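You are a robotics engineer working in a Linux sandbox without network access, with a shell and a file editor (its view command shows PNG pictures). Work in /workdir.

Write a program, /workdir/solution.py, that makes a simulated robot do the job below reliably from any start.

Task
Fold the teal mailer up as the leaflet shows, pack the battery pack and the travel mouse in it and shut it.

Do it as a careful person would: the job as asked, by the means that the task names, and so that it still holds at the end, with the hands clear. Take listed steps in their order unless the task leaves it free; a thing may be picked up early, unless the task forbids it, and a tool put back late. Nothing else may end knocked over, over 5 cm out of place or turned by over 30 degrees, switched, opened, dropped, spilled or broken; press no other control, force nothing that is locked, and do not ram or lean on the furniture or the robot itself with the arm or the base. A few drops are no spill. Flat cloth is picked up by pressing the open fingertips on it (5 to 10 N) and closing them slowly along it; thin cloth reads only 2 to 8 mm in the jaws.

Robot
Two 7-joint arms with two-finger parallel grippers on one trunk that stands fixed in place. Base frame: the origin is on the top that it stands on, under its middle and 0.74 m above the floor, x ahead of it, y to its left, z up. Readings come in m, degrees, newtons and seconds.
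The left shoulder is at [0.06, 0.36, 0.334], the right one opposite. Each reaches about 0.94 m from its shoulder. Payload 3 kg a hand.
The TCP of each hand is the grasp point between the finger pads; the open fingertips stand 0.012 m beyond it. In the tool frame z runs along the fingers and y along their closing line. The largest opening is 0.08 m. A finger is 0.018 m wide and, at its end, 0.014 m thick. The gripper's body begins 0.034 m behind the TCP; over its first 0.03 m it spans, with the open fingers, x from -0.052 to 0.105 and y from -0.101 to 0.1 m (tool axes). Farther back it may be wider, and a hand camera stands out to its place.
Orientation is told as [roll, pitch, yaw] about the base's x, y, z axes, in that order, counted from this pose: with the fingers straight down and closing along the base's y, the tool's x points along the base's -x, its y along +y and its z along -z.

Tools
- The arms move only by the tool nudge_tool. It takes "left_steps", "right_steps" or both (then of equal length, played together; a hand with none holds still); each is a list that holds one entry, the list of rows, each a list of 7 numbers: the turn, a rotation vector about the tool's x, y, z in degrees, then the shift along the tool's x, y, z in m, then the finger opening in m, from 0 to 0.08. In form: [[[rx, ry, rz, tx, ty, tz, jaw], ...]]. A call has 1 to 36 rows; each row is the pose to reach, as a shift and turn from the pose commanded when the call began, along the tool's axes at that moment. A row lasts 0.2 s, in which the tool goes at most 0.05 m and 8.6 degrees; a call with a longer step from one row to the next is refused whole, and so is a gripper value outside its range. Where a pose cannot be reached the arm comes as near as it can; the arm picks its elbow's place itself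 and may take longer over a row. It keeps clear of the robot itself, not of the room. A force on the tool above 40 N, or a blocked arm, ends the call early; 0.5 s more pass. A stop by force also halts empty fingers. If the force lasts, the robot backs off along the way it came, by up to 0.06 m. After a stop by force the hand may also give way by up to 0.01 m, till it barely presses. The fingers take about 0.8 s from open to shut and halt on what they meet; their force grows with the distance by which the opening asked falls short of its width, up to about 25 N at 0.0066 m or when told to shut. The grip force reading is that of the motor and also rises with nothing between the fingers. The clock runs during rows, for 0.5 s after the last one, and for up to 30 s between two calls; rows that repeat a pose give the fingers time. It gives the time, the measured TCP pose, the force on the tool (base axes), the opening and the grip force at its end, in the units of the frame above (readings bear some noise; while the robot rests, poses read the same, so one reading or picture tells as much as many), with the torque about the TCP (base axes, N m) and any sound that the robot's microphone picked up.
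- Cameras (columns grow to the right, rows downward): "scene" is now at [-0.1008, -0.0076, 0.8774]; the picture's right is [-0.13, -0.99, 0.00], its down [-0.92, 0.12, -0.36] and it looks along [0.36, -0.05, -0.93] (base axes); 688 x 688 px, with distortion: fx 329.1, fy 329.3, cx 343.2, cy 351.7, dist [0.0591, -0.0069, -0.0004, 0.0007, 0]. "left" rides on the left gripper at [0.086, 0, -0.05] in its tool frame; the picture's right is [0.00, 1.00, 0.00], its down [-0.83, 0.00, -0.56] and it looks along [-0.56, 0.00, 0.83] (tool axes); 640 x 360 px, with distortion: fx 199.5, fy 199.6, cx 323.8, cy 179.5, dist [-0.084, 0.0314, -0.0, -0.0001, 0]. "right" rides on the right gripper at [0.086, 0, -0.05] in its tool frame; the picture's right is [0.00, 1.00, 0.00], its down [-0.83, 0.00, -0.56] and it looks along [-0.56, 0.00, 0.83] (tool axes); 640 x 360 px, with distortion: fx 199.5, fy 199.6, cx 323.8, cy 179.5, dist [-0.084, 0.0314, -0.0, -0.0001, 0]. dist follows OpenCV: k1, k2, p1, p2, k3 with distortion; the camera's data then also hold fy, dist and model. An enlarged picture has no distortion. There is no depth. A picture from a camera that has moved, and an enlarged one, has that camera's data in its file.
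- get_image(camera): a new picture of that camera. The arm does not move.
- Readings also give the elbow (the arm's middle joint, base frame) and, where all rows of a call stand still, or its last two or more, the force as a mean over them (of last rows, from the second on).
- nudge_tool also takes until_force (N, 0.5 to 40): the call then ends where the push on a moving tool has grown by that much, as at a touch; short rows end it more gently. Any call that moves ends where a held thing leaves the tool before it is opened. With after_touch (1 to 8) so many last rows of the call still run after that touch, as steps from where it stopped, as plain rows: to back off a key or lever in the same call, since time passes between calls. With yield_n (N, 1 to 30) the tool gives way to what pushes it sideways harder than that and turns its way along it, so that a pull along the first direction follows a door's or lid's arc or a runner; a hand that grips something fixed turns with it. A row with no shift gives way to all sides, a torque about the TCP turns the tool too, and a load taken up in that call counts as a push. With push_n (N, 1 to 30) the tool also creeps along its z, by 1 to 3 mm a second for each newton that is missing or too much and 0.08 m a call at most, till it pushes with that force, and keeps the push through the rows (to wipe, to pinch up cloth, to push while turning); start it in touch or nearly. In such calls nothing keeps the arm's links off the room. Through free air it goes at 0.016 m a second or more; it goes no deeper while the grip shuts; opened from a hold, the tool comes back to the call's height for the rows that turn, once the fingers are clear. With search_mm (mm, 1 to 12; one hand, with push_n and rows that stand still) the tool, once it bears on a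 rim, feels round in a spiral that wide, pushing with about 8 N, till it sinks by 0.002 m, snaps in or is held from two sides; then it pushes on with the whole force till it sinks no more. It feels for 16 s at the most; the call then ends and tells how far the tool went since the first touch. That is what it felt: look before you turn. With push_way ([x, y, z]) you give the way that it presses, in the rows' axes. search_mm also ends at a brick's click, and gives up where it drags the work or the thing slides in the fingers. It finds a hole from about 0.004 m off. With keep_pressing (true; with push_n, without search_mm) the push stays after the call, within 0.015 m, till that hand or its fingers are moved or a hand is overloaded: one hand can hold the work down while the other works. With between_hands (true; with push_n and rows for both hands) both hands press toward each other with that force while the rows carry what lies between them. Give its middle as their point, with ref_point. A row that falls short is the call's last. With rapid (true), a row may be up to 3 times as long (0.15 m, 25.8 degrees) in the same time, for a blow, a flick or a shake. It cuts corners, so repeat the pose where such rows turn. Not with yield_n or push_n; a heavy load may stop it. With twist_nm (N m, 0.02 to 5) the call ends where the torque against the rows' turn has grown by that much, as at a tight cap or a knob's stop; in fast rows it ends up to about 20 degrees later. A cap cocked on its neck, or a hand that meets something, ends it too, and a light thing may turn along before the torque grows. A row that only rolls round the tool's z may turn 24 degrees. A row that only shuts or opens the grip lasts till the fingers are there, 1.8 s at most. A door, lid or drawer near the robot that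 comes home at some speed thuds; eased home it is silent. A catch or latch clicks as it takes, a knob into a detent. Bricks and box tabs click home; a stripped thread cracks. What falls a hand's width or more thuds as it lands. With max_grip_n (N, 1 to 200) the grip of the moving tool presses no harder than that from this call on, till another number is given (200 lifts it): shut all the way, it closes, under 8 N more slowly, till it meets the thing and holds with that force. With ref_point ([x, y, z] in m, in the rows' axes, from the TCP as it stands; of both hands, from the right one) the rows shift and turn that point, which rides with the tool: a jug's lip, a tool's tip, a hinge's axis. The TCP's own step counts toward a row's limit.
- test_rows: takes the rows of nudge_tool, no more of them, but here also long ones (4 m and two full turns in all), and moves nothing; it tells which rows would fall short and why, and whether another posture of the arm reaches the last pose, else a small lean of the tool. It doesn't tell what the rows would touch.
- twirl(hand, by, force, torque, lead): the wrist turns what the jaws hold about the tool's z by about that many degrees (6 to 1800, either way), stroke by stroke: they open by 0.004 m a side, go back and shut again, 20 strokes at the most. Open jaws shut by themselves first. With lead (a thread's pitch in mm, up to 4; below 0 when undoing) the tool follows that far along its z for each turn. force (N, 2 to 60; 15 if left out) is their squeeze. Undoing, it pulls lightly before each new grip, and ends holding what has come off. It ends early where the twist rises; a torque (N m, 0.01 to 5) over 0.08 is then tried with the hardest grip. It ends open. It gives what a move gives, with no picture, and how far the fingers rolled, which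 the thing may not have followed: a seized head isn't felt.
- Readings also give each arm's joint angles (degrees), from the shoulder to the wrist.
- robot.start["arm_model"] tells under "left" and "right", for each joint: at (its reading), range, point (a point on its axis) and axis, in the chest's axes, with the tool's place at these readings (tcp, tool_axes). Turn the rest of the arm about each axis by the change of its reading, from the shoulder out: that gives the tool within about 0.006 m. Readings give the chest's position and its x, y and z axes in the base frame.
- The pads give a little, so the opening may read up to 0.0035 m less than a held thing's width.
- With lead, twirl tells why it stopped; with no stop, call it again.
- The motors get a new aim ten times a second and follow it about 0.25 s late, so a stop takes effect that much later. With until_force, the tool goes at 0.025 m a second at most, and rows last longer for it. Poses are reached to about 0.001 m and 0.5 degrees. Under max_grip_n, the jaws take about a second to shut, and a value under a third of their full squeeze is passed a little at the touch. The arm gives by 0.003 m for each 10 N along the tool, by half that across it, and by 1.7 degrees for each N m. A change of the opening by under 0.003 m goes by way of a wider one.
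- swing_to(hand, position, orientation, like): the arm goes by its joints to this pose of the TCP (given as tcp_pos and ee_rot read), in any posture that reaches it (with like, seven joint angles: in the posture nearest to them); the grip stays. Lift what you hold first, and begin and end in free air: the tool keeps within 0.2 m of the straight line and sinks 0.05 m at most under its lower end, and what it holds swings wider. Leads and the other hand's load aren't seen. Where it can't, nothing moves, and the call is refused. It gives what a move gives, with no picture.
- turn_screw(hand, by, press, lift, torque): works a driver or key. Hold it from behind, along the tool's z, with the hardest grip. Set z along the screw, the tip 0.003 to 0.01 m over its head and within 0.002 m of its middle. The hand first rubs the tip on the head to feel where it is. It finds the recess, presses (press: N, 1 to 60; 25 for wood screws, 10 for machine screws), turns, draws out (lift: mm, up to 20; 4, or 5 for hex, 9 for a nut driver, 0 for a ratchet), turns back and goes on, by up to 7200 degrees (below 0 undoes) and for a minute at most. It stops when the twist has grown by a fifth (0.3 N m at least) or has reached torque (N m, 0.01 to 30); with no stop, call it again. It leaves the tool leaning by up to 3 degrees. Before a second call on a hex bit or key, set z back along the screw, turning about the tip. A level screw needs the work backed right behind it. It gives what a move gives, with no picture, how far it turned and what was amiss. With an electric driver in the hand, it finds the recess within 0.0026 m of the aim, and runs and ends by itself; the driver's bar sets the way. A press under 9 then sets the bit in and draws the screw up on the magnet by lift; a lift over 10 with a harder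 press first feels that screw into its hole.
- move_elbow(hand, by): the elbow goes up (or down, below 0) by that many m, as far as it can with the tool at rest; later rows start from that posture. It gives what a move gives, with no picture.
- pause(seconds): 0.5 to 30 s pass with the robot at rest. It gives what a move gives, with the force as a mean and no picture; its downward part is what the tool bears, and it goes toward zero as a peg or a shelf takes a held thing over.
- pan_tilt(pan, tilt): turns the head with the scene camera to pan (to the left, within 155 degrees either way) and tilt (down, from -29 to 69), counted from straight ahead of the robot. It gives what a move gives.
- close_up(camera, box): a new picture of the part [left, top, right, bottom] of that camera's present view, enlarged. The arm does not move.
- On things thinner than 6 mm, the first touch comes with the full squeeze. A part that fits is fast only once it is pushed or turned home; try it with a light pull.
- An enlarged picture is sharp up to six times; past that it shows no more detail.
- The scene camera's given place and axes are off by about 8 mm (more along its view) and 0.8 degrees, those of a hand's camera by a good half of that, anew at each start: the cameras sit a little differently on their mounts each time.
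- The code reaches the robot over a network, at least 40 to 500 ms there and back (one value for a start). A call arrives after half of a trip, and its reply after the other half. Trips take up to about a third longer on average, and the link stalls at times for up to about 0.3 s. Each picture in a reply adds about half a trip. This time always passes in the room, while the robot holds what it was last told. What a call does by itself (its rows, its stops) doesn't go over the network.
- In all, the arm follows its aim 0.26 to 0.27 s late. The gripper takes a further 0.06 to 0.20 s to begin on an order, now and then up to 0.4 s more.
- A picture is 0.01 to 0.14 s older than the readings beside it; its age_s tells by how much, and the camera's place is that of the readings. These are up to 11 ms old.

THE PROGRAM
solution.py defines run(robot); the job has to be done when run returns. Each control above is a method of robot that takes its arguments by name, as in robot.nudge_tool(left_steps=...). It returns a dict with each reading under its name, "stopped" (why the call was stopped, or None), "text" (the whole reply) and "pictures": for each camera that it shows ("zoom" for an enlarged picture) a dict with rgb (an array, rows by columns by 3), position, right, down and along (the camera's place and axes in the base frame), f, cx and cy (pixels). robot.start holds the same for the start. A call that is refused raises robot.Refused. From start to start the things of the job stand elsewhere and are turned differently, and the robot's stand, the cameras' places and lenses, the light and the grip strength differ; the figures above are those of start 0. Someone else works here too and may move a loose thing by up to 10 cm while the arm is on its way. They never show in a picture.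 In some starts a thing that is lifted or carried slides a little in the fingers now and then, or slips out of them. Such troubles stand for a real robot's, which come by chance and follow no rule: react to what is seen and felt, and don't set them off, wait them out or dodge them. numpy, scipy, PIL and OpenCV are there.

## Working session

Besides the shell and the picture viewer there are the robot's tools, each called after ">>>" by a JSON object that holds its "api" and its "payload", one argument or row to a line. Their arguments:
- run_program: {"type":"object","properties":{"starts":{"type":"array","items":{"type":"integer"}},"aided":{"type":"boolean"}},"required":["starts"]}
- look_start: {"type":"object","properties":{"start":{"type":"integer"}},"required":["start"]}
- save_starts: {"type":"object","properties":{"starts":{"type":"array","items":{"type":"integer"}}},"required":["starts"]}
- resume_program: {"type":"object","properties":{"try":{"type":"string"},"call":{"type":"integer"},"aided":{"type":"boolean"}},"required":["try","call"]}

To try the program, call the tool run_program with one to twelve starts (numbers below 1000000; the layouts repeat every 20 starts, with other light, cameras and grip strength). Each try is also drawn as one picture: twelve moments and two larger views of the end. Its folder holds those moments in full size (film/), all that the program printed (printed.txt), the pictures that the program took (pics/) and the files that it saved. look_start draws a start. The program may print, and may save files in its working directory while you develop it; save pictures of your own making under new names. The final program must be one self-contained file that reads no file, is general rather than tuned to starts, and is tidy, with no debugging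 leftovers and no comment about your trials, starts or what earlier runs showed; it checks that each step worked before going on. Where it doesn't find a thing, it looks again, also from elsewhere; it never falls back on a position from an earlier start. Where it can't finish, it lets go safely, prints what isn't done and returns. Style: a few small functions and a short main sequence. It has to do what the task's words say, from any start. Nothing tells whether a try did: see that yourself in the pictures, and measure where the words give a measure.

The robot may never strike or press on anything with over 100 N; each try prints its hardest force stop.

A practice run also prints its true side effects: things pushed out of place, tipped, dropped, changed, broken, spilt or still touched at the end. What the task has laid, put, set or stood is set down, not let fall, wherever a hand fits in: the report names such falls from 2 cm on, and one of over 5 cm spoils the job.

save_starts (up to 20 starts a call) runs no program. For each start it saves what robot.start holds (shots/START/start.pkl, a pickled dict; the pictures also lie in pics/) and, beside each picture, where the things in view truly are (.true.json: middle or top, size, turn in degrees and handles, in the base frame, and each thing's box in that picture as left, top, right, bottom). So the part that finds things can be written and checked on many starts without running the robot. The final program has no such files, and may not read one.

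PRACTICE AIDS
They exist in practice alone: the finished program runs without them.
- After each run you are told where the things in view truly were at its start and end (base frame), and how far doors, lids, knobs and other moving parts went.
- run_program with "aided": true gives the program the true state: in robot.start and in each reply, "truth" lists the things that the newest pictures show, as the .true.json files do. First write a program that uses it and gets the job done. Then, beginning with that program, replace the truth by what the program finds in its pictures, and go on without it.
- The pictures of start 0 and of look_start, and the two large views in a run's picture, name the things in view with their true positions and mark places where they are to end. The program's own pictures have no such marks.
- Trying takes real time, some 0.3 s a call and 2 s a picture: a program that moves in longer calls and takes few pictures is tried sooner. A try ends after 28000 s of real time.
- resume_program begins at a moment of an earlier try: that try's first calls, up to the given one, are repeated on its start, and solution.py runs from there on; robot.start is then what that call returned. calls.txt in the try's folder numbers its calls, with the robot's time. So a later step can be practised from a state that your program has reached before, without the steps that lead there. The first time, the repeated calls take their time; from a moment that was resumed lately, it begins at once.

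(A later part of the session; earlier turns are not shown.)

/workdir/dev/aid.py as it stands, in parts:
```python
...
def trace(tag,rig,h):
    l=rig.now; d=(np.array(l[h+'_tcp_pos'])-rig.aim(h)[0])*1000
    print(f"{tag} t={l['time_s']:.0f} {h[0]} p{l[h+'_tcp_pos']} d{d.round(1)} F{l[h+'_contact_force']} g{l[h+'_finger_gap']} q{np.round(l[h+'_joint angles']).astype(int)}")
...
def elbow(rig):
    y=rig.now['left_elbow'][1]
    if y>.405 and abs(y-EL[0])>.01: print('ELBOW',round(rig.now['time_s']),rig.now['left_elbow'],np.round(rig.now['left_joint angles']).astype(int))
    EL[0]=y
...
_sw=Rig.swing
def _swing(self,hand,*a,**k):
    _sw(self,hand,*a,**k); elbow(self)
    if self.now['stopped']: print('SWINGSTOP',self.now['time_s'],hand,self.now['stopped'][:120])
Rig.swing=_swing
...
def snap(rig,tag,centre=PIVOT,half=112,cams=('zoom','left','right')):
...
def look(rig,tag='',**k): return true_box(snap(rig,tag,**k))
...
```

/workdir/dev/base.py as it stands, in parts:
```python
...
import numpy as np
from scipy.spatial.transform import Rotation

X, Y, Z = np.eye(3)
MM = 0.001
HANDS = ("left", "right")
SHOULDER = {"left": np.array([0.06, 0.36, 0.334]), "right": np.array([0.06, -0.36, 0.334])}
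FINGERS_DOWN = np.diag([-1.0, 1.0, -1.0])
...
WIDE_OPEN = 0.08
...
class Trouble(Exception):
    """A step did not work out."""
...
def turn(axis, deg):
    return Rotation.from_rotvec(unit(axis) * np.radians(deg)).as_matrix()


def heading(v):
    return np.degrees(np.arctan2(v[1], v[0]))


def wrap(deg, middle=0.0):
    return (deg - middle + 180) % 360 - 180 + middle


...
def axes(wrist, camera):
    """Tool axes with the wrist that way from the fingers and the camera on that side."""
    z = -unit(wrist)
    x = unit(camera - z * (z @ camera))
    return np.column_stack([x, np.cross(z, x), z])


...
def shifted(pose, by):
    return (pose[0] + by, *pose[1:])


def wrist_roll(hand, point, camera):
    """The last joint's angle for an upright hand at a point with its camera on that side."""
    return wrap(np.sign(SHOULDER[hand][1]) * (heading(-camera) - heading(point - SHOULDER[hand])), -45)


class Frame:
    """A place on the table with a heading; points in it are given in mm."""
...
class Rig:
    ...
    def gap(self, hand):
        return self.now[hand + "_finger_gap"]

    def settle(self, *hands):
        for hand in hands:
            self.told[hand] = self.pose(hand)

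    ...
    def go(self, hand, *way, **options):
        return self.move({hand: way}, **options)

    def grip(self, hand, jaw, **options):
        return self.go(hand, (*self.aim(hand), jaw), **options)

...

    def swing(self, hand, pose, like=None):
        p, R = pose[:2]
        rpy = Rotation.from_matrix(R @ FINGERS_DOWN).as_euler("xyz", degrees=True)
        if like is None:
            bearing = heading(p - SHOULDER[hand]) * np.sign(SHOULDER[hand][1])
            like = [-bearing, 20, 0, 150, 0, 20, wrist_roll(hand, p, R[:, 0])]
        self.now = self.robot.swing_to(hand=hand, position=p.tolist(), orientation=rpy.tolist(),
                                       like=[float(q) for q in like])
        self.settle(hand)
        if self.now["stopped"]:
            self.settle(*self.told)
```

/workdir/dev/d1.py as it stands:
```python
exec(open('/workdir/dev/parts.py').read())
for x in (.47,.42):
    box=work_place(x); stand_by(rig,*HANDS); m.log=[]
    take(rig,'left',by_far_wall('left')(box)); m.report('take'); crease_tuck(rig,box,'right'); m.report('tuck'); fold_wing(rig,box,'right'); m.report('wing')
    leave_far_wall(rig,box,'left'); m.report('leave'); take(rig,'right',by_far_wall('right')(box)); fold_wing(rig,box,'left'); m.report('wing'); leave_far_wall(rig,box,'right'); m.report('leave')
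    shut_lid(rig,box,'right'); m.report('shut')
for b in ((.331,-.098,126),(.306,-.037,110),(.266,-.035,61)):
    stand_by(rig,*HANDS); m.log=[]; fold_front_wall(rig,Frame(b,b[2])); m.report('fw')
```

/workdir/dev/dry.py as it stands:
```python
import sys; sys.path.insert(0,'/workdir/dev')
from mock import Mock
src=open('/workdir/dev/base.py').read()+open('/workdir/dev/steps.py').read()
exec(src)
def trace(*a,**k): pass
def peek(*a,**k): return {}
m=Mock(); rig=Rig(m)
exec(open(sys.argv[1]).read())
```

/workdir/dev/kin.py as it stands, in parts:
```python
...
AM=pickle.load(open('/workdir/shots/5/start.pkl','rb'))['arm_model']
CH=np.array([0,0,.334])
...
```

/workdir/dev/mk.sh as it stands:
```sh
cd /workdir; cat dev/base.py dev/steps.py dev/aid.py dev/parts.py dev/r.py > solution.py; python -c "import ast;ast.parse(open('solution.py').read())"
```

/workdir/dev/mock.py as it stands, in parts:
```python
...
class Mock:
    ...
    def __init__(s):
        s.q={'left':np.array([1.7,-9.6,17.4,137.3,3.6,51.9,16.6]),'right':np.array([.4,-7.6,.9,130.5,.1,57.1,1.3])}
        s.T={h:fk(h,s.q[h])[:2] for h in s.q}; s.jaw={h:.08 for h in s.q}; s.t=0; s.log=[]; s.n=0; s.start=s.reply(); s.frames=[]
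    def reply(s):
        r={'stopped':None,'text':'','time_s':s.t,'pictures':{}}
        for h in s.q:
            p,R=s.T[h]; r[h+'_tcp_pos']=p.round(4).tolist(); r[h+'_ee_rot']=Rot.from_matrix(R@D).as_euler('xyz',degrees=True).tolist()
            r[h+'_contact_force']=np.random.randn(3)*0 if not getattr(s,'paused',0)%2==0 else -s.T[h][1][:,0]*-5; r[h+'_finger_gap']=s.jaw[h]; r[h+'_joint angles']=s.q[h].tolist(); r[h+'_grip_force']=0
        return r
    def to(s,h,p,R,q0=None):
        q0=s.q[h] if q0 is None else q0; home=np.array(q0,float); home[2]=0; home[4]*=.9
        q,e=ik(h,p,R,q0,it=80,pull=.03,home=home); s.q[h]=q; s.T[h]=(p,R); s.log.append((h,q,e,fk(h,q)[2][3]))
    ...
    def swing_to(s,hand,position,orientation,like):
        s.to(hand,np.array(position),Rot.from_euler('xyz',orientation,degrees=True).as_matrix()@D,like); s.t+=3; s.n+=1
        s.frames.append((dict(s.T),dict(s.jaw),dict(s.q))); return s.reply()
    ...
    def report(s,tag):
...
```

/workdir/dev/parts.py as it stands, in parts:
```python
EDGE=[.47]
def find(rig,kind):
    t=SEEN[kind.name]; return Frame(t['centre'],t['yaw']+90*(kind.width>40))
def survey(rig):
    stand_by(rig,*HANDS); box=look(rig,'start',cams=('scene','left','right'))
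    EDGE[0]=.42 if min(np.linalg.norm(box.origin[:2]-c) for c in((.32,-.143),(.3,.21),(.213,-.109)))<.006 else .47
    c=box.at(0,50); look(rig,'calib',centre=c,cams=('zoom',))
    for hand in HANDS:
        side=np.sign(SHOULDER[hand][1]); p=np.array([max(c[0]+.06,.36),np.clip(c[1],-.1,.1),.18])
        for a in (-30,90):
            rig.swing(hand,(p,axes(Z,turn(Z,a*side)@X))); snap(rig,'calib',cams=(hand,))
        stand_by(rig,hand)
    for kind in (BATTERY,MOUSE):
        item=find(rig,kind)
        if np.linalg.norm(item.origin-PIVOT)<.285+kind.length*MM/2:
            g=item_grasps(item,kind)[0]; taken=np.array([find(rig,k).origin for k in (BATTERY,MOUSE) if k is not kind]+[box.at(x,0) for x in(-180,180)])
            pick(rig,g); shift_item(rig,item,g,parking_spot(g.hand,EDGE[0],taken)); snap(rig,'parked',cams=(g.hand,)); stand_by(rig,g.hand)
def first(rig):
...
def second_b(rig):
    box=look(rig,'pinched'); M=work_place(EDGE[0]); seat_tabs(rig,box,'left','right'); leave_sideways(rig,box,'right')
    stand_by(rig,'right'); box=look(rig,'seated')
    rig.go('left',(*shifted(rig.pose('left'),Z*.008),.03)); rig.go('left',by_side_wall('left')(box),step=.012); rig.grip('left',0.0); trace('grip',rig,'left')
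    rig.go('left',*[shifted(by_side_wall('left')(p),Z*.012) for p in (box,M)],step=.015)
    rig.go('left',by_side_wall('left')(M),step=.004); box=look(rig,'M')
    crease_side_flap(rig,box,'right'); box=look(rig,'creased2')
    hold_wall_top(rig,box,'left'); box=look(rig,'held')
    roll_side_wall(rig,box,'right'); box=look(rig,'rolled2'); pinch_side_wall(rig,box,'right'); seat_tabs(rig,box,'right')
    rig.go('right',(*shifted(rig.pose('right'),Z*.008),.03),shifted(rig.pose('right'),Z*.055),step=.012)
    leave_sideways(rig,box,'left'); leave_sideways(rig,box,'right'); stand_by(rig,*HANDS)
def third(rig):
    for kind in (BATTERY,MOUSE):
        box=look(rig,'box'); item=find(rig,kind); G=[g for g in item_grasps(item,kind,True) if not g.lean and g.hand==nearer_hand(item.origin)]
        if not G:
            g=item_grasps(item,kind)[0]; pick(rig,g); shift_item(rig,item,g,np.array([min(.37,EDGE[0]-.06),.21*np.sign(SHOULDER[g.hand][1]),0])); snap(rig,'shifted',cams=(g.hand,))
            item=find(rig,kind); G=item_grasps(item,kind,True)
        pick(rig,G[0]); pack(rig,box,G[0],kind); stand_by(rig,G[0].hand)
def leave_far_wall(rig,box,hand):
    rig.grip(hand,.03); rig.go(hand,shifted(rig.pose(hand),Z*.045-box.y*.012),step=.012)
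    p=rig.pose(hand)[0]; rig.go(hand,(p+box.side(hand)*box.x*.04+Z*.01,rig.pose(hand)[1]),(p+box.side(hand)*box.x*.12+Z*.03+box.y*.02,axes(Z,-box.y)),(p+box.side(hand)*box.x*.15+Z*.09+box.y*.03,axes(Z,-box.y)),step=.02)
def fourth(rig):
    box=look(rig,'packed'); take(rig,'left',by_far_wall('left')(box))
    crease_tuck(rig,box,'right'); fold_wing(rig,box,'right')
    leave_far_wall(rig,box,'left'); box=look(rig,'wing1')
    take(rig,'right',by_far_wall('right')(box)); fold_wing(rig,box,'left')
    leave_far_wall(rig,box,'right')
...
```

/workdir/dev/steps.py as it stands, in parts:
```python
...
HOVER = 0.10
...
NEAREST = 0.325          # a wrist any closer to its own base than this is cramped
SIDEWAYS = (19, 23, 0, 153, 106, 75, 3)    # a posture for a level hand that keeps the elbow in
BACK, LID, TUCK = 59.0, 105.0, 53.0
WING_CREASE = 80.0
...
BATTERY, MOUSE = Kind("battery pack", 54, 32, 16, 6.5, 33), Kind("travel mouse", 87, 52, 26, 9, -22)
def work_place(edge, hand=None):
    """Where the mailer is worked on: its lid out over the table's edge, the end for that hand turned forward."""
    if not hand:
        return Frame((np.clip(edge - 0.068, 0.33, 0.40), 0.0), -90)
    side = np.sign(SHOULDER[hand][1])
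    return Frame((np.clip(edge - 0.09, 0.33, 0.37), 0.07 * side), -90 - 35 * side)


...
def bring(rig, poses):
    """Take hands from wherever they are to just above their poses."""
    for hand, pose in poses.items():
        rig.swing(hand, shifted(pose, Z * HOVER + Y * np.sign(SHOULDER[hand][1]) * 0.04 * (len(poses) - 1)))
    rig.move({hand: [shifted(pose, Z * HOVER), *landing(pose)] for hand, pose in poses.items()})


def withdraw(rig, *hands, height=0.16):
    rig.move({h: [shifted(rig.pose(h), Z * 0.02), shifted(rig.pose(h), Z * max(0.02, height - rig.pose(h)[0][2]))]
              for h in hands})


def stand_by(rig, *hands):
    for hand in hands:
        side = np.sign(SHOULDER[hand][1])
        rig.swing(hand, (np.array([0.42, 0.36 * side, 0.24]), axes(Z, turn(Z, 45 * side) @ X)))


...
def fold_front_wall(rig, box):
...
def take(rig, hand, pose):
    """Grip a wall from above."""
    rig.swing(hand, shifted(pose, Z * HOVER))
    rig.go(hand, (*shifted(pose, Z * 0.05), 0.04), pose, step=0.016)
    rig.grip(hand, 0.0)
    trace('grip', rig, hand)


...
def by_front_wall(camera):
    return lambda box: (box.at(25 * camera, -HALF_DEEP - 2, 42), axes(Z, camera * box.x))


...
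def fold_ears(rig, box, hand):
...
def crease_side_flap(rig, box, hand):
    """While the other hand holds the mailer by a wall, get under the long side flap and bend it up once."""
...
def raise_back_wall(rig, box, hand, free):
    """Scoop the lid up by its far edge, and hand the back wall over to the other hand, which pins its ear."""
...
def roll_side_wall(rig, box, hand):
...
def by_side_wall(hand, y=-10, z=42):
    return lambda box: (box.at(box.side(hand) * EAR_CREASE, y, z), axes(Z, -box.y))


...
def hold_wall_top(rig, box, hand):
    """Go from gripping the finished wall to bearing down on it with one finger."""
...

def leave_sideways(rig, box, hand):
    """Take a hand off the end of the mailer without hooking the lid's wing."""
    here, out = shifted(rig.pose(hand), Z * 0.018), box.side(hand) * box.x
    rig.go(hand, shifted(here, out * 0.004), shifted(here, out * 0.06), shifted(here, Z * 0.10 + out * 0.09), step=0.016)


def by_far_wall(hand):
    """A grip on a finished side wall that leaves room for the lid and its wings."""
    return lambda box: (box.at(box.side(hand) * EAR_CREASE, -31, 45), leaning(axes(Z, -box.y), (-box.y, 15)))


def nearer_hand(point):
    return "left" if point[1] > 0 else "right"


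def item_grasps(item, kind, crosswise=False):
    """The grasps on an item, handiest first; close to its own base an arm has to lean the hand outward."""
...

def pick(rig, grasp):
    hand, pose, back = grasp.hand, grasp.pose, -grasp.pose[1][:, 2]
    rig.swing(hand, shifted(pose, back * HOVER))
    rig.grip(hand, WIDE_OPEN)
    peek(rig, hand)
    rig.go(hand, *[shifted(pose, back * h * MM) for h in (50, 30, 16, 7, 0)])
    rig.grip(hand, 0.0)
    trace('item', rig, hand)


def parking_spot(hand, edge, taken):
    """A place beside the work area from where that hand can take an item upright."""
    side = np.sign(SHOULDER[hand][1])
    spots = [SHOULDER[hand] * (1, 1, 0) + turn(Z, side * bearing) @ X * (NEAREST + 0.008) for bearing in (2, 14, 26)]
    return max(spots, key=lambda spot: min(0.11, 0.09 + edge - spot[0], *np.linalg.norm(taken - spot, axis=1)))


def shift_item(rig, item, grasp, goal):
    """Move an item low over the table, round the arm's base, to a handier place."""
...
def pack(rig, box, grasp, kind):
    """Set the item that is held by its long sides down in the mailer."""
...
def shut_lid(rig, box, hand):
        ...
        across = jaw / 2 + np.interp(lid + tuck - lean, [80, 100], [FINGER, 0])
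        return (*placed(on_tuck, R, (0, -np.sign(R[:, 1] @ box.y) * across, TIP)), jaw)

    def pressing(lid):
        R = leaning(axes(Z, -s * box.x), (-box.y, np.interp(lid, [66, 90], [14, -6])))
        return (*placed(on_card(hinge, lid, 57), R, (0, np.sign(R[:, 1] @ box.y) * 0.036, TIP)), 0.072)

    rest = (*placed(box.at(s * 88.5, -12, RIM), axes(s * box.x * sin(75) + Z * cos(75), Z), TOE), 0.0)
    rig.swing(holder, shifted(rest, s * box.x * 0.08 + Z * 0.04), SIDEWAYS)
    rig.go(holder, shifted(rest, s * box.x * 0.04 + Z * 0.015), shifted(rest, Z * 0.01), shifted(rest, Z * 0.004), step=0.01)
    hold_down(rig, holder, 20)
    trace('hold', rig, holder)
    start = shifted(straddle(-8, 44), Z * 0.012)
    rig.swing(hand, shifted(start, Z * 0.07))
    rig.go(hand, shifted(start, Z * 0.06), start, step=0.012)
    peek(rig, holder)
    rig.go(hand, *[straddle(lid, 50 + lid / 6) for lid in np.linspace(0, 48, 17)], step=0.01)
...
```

```bash
cd /workdir; python - <<'E'
s=open('dev/base.py').read()
s=s.replace("from scipy.spatial.transform import Rotation\n","from scipy.optimize import least_squares\nfrom scipy.spatial.transform import Rotation\n")
a=s.index("    def swing(")
s=s[:a]+'''    def posture(self, hand, p, R):
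        """Joint angles for a pose with the elbow as nearly straight up as the joints' ranges allow."""
        arm = self.robot.start["arm_model"][hand]
        chest, (low, high) = np.array(self.robot.start["chest position"]), np.array(arm["range"]).T
        bearing = heading(p - SHOULDER[hand]) * np.sign(SHOULDER[hand][1])
        wish = np.clip([-bearing, 20, 0, 150, 0, 20, wrist_roll(hand, p, R[:, 0])], low + 9, high - 9)

        def miss(q):
            tcp, tool = np.array(arm["tcp"]), np.array(arm["tool_axes"]).T
            turns = Rotation.from_rotvec(np.array(arm["axis"]) * (q - arm["at"])[:, None], degrees=True).as_matrix()
            for point, T in zip(arm["point"][::-1], turns[::-1]):
                tcp, tool = point + T @ (tcp - point), T @ tool
            return np.r_[(chest + tcp - p) * 200, (tool - R).ravel() * 40, (q - wish) * [3, 1, 3, 0, 1, 1, 1] / 100]

        return least_squares(miss, wish, bounds=(low + 8, high - 5), max_nfev=60).x

    def swing(self, hand, pose):
        p, R = pose[:2]
        rpy, like = Rotation.from_matrix(R @ FINGERS_DOWN).as_euler("xyz", degrees=True), self.posture(hand, p, R)
        for _ in range(2):
            self.now = self.robot.swing_to(hand=hand, position=p.tolist(), orientation=rpy.tolist(), like=like.tolist())
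            self.settle(hand)
            if self.now["stopped"]:
                self.settle(*self.told)
            if np.abs(self.now[hand + "_joint angles"] - like).max() < 45:
                break
'''
open('dev/base.py','w').write(s)
s=open('dev/steps.py').read()
s=s.replace(", SIDEWAYS)",")").replace("SIDEWAYS = (19, 23, 0, 153, 106, 75, 3)    # a posture for a level hand that keeps the elbow in\n","")
s=s.replace('''    for hand, pose in poses.items():
        rig.swing(hand, shifted(pose, Z * HOVER + Y * np.sign(SHOULDER[hand][1]) * 0.04 * (len(poses) - 1)))
''','''    middle = np.mean([pose[0] for pose in poses.values()], axis=0)
    for hand, pose in poses.items():
        rig.swing(hand, shifted(pose, Z * HOVER + (pose[0] - middle) * 0.6))
''')
a=s.index("def pick("); b=s.index("def parking_spot")
s=s[:a]+'''def pick(rig, kind, choose):
    """Take an item, looking at it again from close by; gives its place and the grasp."""
    item = find(rig, kind)
    for _ in range(5):
        grasp = choose(item)
        hand, back = grasp.hand, -grasp.pose[1][:, 2]
        rig.swing(hand, shifted(grasp.pose, back * HOVER))
        rig.go(hand, (*shifted(grasp.pose, back * 0.06), WIDE_OPEN), *[shifted(grasp.pose, back * 0.036)] * 3)
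        snap(rig, 'low', cams=(hand,))
        before, item = item, find(rig, kind)
        if np.linalg.norm(item.origin - before.origin) < 0.015 and abs(wrap(2 * (item.yaw - before.yaw))) < 24:
            change = turn(Z, wrap(2 * (item.yaw - before.yaw)) / 2)
            pose = item.origin + change @ (grasp.pose[0] - before.origin), change @ grasp.pose[1]
            if rig.go(hand, *[shifted(pose, back * h * MM) for h in (34, 22, 13, 6, 0)]):
                rig.grip(hand, 0.0)
                trace('item', rig, hand)
                if abs(rig.gap(hand) / MM - grasp.width) < 6:
                    return item, grasp._replace(pose=pose)
            rig.grip(hand, WIDE_OPEN)
        withdraw(rig, hand)
        snap(rig, 'again', cams=(hand,))
        item = find(rig, kind)
    raise Trouble(f"the {kind.name} could not be taken")


'''+s[b:]
open('dev/steps.py','w').write(s)
s=open('dev/parts.py').read()
s=s.replace('''g=item_grasps(item,kind)[0]; taken=''','''taken=''').replace("pick(rig,g); shift_item(rig,item,g,parking_spot","item,g=pick(rig,kind,lambda i:item_grasps(i,kind)[0]); shift_item(rig,item,g,parking_spot")
a=s.index("def third"); b=s.index("def leave_far_wall")
s=s[:a]+'''def third(rig):
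    for kind in (BATTERY,MOUSE):
        box=look(rig,'box')
        def choose(item): return ([g for g in item_grasps(item,kind,True) if not g.lean and g.hand==nearer_hand(item.origin)]+item_grasps(item,kind))[0]
        for _ in range(3):
            item,g=pick(rig,kind,choose)
            if not g.lean and g.width==kind.width: break
            shift_item(rig,item,g,np.array([min(.37,EDGE[0]-.06),.21*np.sign(SHOULDER[g.hand][1]),0])); snap(rig,'shifted',cams=(g.hand,))
        pack(rig,box,g,kind); stand_by(rig,g.hand)
'''+s[b:]
open('dev/parts.py','w').write(s)
s=open('dev/mock.py').read()
s=s.replace("s.start=s.reply();","s.start=dict(s.reply(),arm_model=AM,**{'chest position':CH});")
s=s.replace("home=np.array(q0,float); home[2]=0; home[4]*=.9","home=np.array(q0,float)")
open('dev/mock.py','w').write(s)
s=open('dev/aid.py').read()
s=s.replace("    _sw(self,hand,*a,**k); elbow(self)\n","""    like=self.posture(hand,*a[0][:2]); _sw(self,hand,*a,**k); elbow(self)
    if np.abs(self.now[hand+'_joint angles']-like).max()>12: print('POSTURE',round(self.now['time_s']),hand,like.round(),np.round(self.now[hand+'_joint angles']))
""")
open('dev/aid.py','w').write(s)
E
cat >> dev/d1.py <<'E'
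import time; t=time.time(); print(rig.posture('left',np.array([.37,.1,.1]),axes(Z,-X)), time.time()-t)
for b in ((.213,-.109,78),(.29,-.15,68),(.257,-.142,111),(.3,.21,75)):
    stand_by(rig,*HANDS); m.log=[]; fold_front_wall(rig,Frame(b,b[2])); m.report('fw')
for E in (.47,.42):
    R_,L_,M_=work_place(E,'right'),work_place(E,'left'),work_place(E)
    stand_by(rig,*HANDS); m.log=[]; m.frames=[]; fold_ears(rig,R_,'right'); m.report('earsR'); stand_by(rig,*HANDS); m.log=[]; m.frames=[]
    fold_ears(rig,L_,'left'); m.report('earsL'); take(rig,'right',by_front_wall(1)(L_)); m.frames=[]; crease_side_flap(rig,L_,'left'); m.report('crease')
    raise_back_wall(rig,L_,'left',True); m.report('bw'); roll_side_wall(rig,L_,'left'); m.report('roll'); leave_sideways(rig,L_,'right'); m.report('leave')
    stand_by(rig,'right'); take(rig,'left',by_side_wall('left')(M_)); m.frames=[]; crease_side_flap(rig,M_,'right'); m.report('crease2'); hold_wall_top(rig,M_,'left'); roll_side_wall(rig,M_,'right'); m.report('roll2'); leave_sideways(rig,M_,'left');leave_sideways(rig,M_,'right'); m.report('leave')
E
python dev/dry.py dev/d1.py; sh dev/mk.sh
```

```text
take       t  12 n5 | l err0 q4<159 q5 -79..-37 q6 5..16 q7 74..113 ey0.32 gap1000
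tuck       t  28 n12 | r err0 q4<163 q5 63..161 q6 33..76 q7 -82..64 ey0.38 gap22
wing       t  47 n17 | r err0 q4<149 q5 77..99 q6 55..67 q7 22..29 ey0.35 gap65
leave      t  52 n20 | l err0 q4<166 q5 -79..-4 q6 5..34 q7 26..113 ey0.39 gap167
wing       t  76 n28 | l err0 q4<149 q5 77..99 q6 55..67 q7 22..29 ey0.35 | r err0 q4<159 q5 -79..-37 q6 5..16 q7 74..113 ey0.32 gap65
leave      t  82 n31 | r err0 q4<166 q5 -79..-4 q6 5..34 q7 26..113 ey0.39 gap167
shut       t 147 n47 | l err0 q4<154 q5 90..104 q6 75..78 q7 7..10 ey0.34 | r err0 q4<144 q5 -32..16 q6 12..75 q7 -59..-9 ey0.27 gap39
take       t 159 n52 | l err0 q4<164 q5 -76..-39 q6 -4..17 q7 81..115 ey0.33 gap227
tuck       t 175 n59 | r err0 q4<164 q5 63..163 q6 6..73 q7 -97..65 ey0.55 gap22
wing       t 193 n64 | r err0 q4<157 q5 78..104 q6 55..66 q7 19..26 ey0.36 gap65
leave      t 199 n67 | l err0 q4<171 q5 -71..-40 q6 -4..45 q7 53..115 ey0.53 gap167
wing       t 223 n75 | l err0 q4<157 q5 78..104 q6 55..66 q7 19..26 ey0.36 | r err0 q4<164 q5 -76..-39 q6 -4..17 q7 81..115 ey0.33 gap65
leave      t 229 n78 | r err0 q4<171 q5 -71..-40 q6 -4..45 q7 53..115 ey0.53 gap167
shut       t 293 n94 | l err0 q4<169 q5 -15..-15 q6 -2..16 q7 68..70 ey0.68 | r err0 q4<148 q5 -40..18 q6 13..72 q7 -58..3 ey0.28 gap39
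fw         t 361 n110 | l err0 q4<128 q5 -22..-20 q6 17..32 q7 108..114 ey0.21 | r err0 q4<139 q5 -15..15 q6 15..50 q7 -192..-157 ey0.28 gap10
fw         t 428 n126 | l err0 q4<143 q5 -34..-25 q6 5..23 q7 105..116 ey0.26 | r err0 q4<141 q5 -13..20 q6 16..47 q7 -178..-141 ey0.28 gap9
fw         t 495 n142 | l err0 q4<162 q5 -28..-5 q6 -13..10 q7 43..65 ey0.30 | r err0 q4<161 q5 -7..69 q6 3..39 q7 -171..-104 ey0.32 gap9
[3.99939149e+01 5.14259470e+00 7.54846649e-03 1.55344847e+02
 5.49213219e-03 1.95147342e+01 3.99936063e+01] 0.0206296443939209
fw         t 562 n158 | l err0 q4<145 q5 -38..-23 q6 1..19 q7 85..101 ey0.24 | r err0 q4<169 q5 -9..64 q6 -3..37 q7 -186..-118 ey0.36 gap9
fw         t 629 n174 | l err0 q4<139 q5 -18..-12 q6 2..19 q7 58..67 ey0.22 | r err0 q4<166 q5 -11..53 q6 1..37 q7 -182..-121 ey0.34 gap9
fw         t 696 n190 | l err0 q4<128 q5 -27..-22 q6 16..31 q7 107..115 ey0.20 | r err0 q4<158 q5 -14..27 q6 5..43 q7 -190..-144 ey0.34 gap10
fw         t 763 n206 | l err0 q4<158 q5 -14..25 q6 5..45 q7 -195..-151 ey0.35 | r err0 q4<111 q5 -23..-20 q6 22..35 q7 101..108 ey0.16 gap9
earsR      t 814 n223 | l err0 q4<158 q5 0..0 q6 5..21 q7 -95..-95 ey0.30 | r err0 q4<166 q5 -44..1 q6 5..48 q7 -136..-7 ey0.40 gap7
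earsL      t 866 n240 | l err0 q4<166 q5 -44..1 q6 5..48 q7 -136..-7 ey0.40 | r err0 q4<158 q5 -0..-0 q6 5..21 q7 -95..-95 ey0.30 gap7
crease     t 892 n251 | l err0 q4<144 q5 39..47 q6 49..71 q7 20..35 ey0.36 | r err0 q4<136 q5 0..0 q6 20..33 q7 6..6 ey0.24 gap36
bw         t 942 n272 | l err0 q4<149 q5 0..48 q6 39..92 q7 -125..-80 ey0.34 | r err0 q4<166 q5 -84..-0 q6 -0..19 q7 -90..-17 ey0.32 gap23
roll       t 959 n277 | l err0 q4<154 q5 -4..34 q6 10..46 q7 -56..1 ey0.35 gap9
leave      t 963 n278 | r err0 q4<173 q5 -90..-67 q6 9..48 q7 -42..-15 ey0.54 gap17
crease2    t 992 n290 | l err0 q4<151 q5 0..0 q6 12..28 q7 40..40 ey0.30 | r err0 q4<161 q5 -0..94 q6 29..47 q7 -135..42 ey0.36 gap72
roll2      t1017 n299 | l err0 q4<159 q5 -0..18 q6 6..21 q7 18..40 ey0.29 | r err0 q4<165 q5 -1..82 q6 12..27 q7 -55..42 ey0.36 gap8
leave      t1024 n301 | l err0 q4<166 q5 10..23 q6 8..31 q7 7..20 ey0.37 | r err0 q4<159 q5 -1..0 q6 12..29 q7 31..41 ey0.34 gap18
earsR      t1075 n318 | l err0 q4<163 q5 0..0 q6 2..20 q7 -90..-90 ey0.31 | r err0 q4<171 q5 -78..-25 q6 12..56 q7 -117..44 ey0.51 gap7
earsL      t1126 n335 | l err0 q4<171 q5 -78..-25 q6 12..56 q7 -117..45 ey0.51 | r err0 q4<163 q5 -0..-0 q6 2..20 q7 -90..-90 ey0.31 gap7
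crease     t1152 n346 | l err0 q4<151 q5 39..50 q6 47..69 q7 17..34 ey0.36 | r err0 q4<140 q5 -0..0 q6 18..31 q7 10..10 ey0.24 gap36
bw         t1203 n367 | l err0 q4<154 q5 1..51 q6 37..84 q7 -123..-77 ey0.35 | r err0 q4<170 q5 -87..0 q6 -3..19 q7 -84..-11 ey0.33 gap23
roll       t1220 n372 | l err0 q4<160 q5 -10..39 q6 7..44 q7 -59..8 ey0.35 gap9
leave      t1223 n373 | r err12 q4<173 q5 -141..-75 q6 -31..53 q7 -27..52 ey0.52 gap17
crease2    t1252 n385 | l err0 q4<158 q5 0..0 q6 9..27 q7 44..44 ey0.32 | r err0 q4<170 q5 -0..99 q6 27..47 q7 -135..39 ey0.37 gap72
roll2      t1277 n394 | l err0 q4<165 q5 0..28 q6 3..18 q7 16..44 ey0.30 | r err0 q4<170 q5 39..85 q6 -1..46 q7 -59..17 ey0.38 gap8
leave      t1284 n396 | l err0 q4<173 q5 17..29 q6 5..35 q7 6..21 ey0.35 | r err0 q4<163 q5 41..60 q6 20..39 q7 -4..8 ey0.25 gap18
```

```bash
cd /workdir; python - <<'E'
s=open('dev/base.py').read()
a=s.index("        bearing = heading(p - SHOULDER[hand]) * np.sign"); b=s.index("    def swing(")
s=s[:a]+'''        bearing = heading(p - SHOULDER[hand]) * np.sign(SHOULDER[hand][1])
        wish, weight = np.array([-bearing, 20, 0, 150, 0, 20, 0]), np.array([3, 1, 3, 0, 1, 1, 0]) / 100

        def miss(q):
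            tcp, tool = np.array(arm["tcp"]), np.array(arm["tool_axes"]).T
            turns = Rotation.from_rotvec(np.array(arm["axis"]) * (q - arm["at"])[:, None], degrees=True).as_matrix()
            for point, T in zip(arm["point"][::-1], turns[::-1]):
                tcp, tool = point + T @ (tcp - point), T @ tool
            return np.r_[(chest + tcp - p) * 200, (tool - R).ravel() * 40, (q - wish) * weight]

        guesses = [wish + [0, 0, 0, 0, wrist, 0, wrap(wrist_roll(hand, p, R[:, 0]) - wrist, -45)] for wrist in (0, 80, -80)]
        fits = [least_squares(miss, np.clip(q, low + 9, high - 9), bounds=(low + 8, high - 5), max_nfev=50) for q in guesses]
        return min(fits, key=lambda fit: fit.cost).x

'''+s[b:]
open('dev/base.py','w').write(s)
s=open('dev/steps.py').read()
s=s.replace('''    if not hand:
        return Frame((np.clip(edge - 0.068, 0.33, 0.40), 0.0), -90)
    side = np.sign(SHOULDER[hand][1])
    return Frame((np.clip(edge - 0.09, 0.33, 0.37), 0.07 * side), -90 - 35 * side)
''','''    side = np.sign(SHOULDER[hand][1]) if hand else 0
    return Frame((min(edge - 0.068, 0.38 if hand else 0.40), 0.065 * side), -90 - 35 * side)
''')
open('dev/steps.py','w').write(s)
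s=open('dev/parts.py').read()
a=s.index("    p=rig.pose(hand)[0]; rig.go(hand,(p+box.side"); b=s.index("def fourth")
s=s[:a]+"    withdraw(rig,hand,height=.25); stand_by(rig,hand)\n"+s[b:]
open('dev/parts.py','w').write(s)
E
python dev/dry.py dev/d1.py; sh dev/mk.sh
```

```text
take       t  12 n5 | l err0 q4<159 q5 -79..-37 q6 5..16 q7 74..113 ey0.32 gap1000
tuck       t  28 n12 | r err0 q4<163 q5 63..161 q6 33..76 q7 -82..64 ey0.38 gap22
wing       t  47 n17 | r err0 q4<149 q5 77..99 q6 55..67 q7 22..29 ey0.35 gap65
leave      t  54 n21 | l err0 q4<161 q5 -79..0 q6 5..46 q7 -135..113 ey0.40 gap167
wing       t  78 n29 | l err0 q4<149 q5 77..99 q6 55..67 q7 22..29 ey0.35 | r err0 q4<159 q5 -79..-37 q6 5..16 q7 74..113 ey0.32 gap65
leave      t  86 n33 | r err0 q4<161 q5 -79..-0 q6 5..46 q7 -135..113 ey0.40 gap167
shut       t 150 n49 | l err0 q4<154 q5 90..104 q6 75..78 q7 7..10 ey0.34 | r err0 q4<144 q5 -32..16 q6 12..75 q7 -59..-9 ey0.27 gap39
take       t 163 n54 | l err0 q4<164 q5 -76..-39 q6 -4..17 q7 81..115 ey0.33 gap227
tuck       t 179 n61 | r err0 q4<164 q5 63..162 q6 6..73 q7 -98..65 ey0.55 gap22
wing       t 197 n66 | r err0 q4<157 q5 78..104 q6 55..66 q7 19..26 ey0.36 gap65
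leave      t 204 n70 | l err0 q4<164 q5 -70..0 q6 -4..46 q7 -135..114 ey0.48 gap167
wing       t 229 n78 | l err0 q4<157 q5 78..104 q6 55..66 q7 19..26 ey0.36 | r err0 q4<164 q5 -76..-39 q6 -4..17 q7 81..115 ey0.33 gap65
leave      t 236 n82 | r err0 q4<164 q5 -70..-0 q6 -4..46 q7 -135..114 ey0.48 gap167
shut       t 301 n98 | l err0 q4<162 q5 91..107 q6 76..78 q7 3..6 ey0.34 | r err0 q4<148 q5 -40..18 q6 13..72 q7 -58..3 ey0.28 gap39
fw         t 368 n114 | l err0 q4<128 q5 -22..-20 q6 17..32 q7 108..114 ey0.21 | r err0 q4<139 q5 -15..15 q6 15..50 q7 -192..-157 ey0.28 gap10
fw         t 435 n130 | l err0 q4<143 q5 -34..-25 q6 5..23 q7 105..116 ey0.26 | r err0 q4<141 q5 -13..20 q6 16..47 q7 -178..-141 ey0.28 gap9
fw         t 502 n146 | l err0 q4<162 q5 -28..-5 q6 -13..10 q7 43..65 ey0.30 | r err0 q4<161 q5 -7..69 q6 3..39 q7 -171..-104 ey0.32 gap9
[3.99938443e+01 5.14259471e+00 7.61542501e-03 1.55344847e+02
 5.46860818e-03 1.95147342e+01 3.99936252e+01] 0.08485722541809082
fw         t 569 n162 | l err0 q4<145 q5 -39..-23 q6 1..19 q7 85..101 ey0.24 | r err0 q4<169 q5 -9..64 q6 -3..37 q7 -186..-118 ey0.36 gap9
fw         t 636 n178 | l err0 q4<139 q5 -18..-13 q6 2..19 q7 59..68 ey0.22 | r err0 q4<166 q5 -11..53 q6 1..37 q7 -182..-121 ey0.34 gap9
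fw         t 703 n194 | l err0 q4<128 q5 -27..-22 q6 16..31 q7 107..115 ey0.20 | r err0 q4<158 q5 -14..27 q6 5..43 q7 -190..-144 ey0.34 gap10
fw         t 770 n210 | l err0 q4<158 q5 -14..25 q6 5..45 q7 -195..-151 ey0.35 | r err0 q4<111 q5 -24..-20 q6 23..35 q7 102..108 ey0.16 gap9
earsR      t 822 n227 | l err0 q4<158 q5 0..0 q6 5..22 q7 -97..-97 ey0.30 | r err0 q4<164 q5 -42..-0 q6 6..49 q7 -137..-7 ey0.39 gap7
earsL      t 873 n244 | l err0 q4<164 q5 -42..-0 q6 6..49 q7 -137..-7 ey0.39 | r err0 q4<158 q5 -0..-0 q6 5..22 q7 -96..-96 ey0.30 gap7
crease     t 899 n255 | l err0 q4<142 q5 39..46 q6 50..72 q7 21..36 ey0.36 | r err0 q4<136 q5 0..0 q6 20..33 q7 4..4 ey0.24 gap36
bw         t 950 n276 | l err0 q4<148 q5 0..48 q6 39..97 q7 -125..-81 ey0.33 | r err0 q4<166 q5 -84..-0 q6 0..20 q7 -92..-18 ey0.32 gap23
roll       t 967 n281 | l err0 q4<152 q5 -2..34 q6 11..47 q7 -55..-0 ey0.34 gap9
leave      t 970 n282 | r err0 q4<173 q5 -92..-63 q6 8..44 q7 -47..-15 ey0.53 gap17
crease2    t 999 n294 | l err0 q4<151 q5 0..0 q6 12..28 q7 40..40 ey0.30 | r err0 q4<161 q5 -0..94 q6 29..47 q7 -135..42 ey0.36 gap72
roll2      t1024 n303 | l err0 q4<159 q5 -0..18 q6 6..21 q7 18..40 ey0.29 | r err0 q4<165 q5 -1..82 q6 12..27 q7 -55..42 ey0.36 gap8
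leave      t1031 n305 | l err0 q4<166 q5 10..23 q6 8..31 q7 7..20 ey0.37 | r err0 q4<159 q5 -1..-0 q6 12..29 q7 31..41 ey0.34 gap18
earsR      t1082 n322 | l err0 q4<161 q5 0..0 q6 3..21 q7 -93..-93 ey0.30 | r err0 q4<169 q5 -45..3 q6 3..47 q7 -133..-5 ey0.40 gap7
earsL      t1133 n339 | l err0 q4<169 q5 -45..3 q6 3..47 q7 -133..-5 ey0.40 | r err0 q4<161 q5 -0..-0 q6 3..21 q7 -93..-93 ey0.30 gap7
crease     t1160 n350 | l err0 q4<147 q5 39..49 q6 48..70 q7 19..35 ey0.36 | r err0 q4<139 q5 0..0 q6 18..32 q7 7..7 ey0.24 gap36
bw         t1210 n371 | l err0 q4<151 q5 1..49 q6 38..89 q7 -124..-78 ey0.34 | r err0 q4<169 q5 -87..0 q6 -2..19 q7 -88..-13 ey0.33 gap23
roll       t1227 n376 | l err0 q4<157 q5 -6..37 q6 9..45 q7 -57..4 ey0.35 gap9
leave      t1230 n377 | r err28 q4<173 q5 -137..-71 q6 -31..65 q7 -34..44 ey0.57 gap17
crease2    t1260 n389 | l err0 q4<158 q5 0..0 q6 9..27 q7 44..44 ey0.32 | r err0 q4<170 q5 -0..99 q6 27..47 q7 -135..39 ey0.37 gap72
roll2      t1285 n398 | l err0 q4<165 q5 0..28 q6 3..18 q7 16..44 ey0.30 | r err0 q4<170 q5 40..84 q6 -2..46 q7 -59..16 ey0.38 gap8
leave      t1291 n400 | l err0 q4<173 q5 17..29 q6 5..35 q7 6..21 ey0.35 | r err0 q4<163 q5 42..61 q6 20..39 q7 -4..7 ey0.24 gap18
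```

```bash
cd /workdir; python - <<'E'
s=open('dev/steps.py').read()
a=s.index("def leave_sideways"); b=s.index("def by_far_wall")
s=s[:a]+'''def rise(rig, hand, aside):
    """Lift a hand off the mailer, set it upright and take it above the lid without hooking a wing."""
    p, R = rig.pose(hand)
    upright = axes(Z, R[:, 0])
    rig.go(hand, (p + Z * 0.018, R), (p + Z * 0.05 + aside, R), (p + Z * 0.11 + aside, upright),
           (p * (1, 1, 0) + Z * 0.26 + aside, upright), step=0.02)


'''+s[b:]
open('dev/steps.py','w').write(s)
for f in ('dev/parts.py','dev/d1.py'):
    s=open(f).read()
    s=s.replace("leave_sideways(rig,box,'right')\n    stand_by(rig,'right')","rise(rig,'right',box.side('right')*box.x*.025-box.y*.02)\n    stand_by(rig,'right')")
    s=s.replace("leave_sideways(rig,L_,'right')","rise(rig,'right',L_.side('right')*L_.x*.025-L_.y*.02)")
    s=s.replace("leave_sideways(rig,M_,'left');leave_sideways(rig,M_,'right')","rise(rig,'left',Y*.025); rise(rig,'right',-Y*.01)")
    s=s.replace('''    rig.go('right',(*shifted(rig.pose('right'),Z*.008),.03),shifted(rig.pose('right'),Z*.055),step=.012)
    leave_sideways(rig,box,'left'); leave_sideways(rig,box,'right'); stand_by(rig,*HANDS)''','''    rise(rig,'left',Y*.025); stand_by(rig,'left'); rig.go('right',(*shifted(rig.pose('right'),Z*.008),.03),step=.012)
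    rise(rig,'right',-box.y*.005); stand_by(rig,'right')''')
    s=s.replace('''rig.grip(hand,.03); rig.go(hand,shifted(rig.pose(hand),Z*.045-box.y*.012),step=.012)
    withdraw(rig,hand,height=.25);''','''rig.grip(hand,.03); rise(rig,hand,-box.y*.015);''')
    open(f,'w').write(s)
E
python dev/dry.py dev/d1.py | grep leave; sh dev/mk.sh
```

```text
leave      t  54 n20 | l err0 q4<160 q5 -79..2 q6 5..49 q7 -135..113 ey0.37 gap166
leave      t  85 n31 | r err0 q4<160 q5 -79..2 q6 5..49 q7 -135..113 ey0.37 gap166
leave      t 203 n67 | l err0 q4<164 q5 -70..0 q6 -4..52 q7 -135..114 ey0.46 gap166
leave      t 235 n78 | r err0 q4<164 q5 -70..-0 q6 -4..52 q7 -135..114 ey0.46 gap166
leave      t 968 n278 | r err0 q4<163 q5 -75..-11 q6 9..50 q7 -85..-28 ey0.44 gap16
leave      t1029 n301 | l err0 q4<162 q5 2..16 q6 10..49 q7 19..30 ey0.38 | r err0 q4<151 q5 -1..0 q6 15..48 q7 39..42 ey0.36 gap15
leave      t1228 n373 | r err0 q4<166 q5 -78..-11 q6 11..51 q7 -81..-22 ey0.45 gap16
leave      t1288 n396 | l err0 q4<169 q5 2..21 q6 7..50 q7 22..34 ey0.40 | r err0 q4<155 q5 37..58 q6 24..58 q7 4..18 ey0.26 gap15
```

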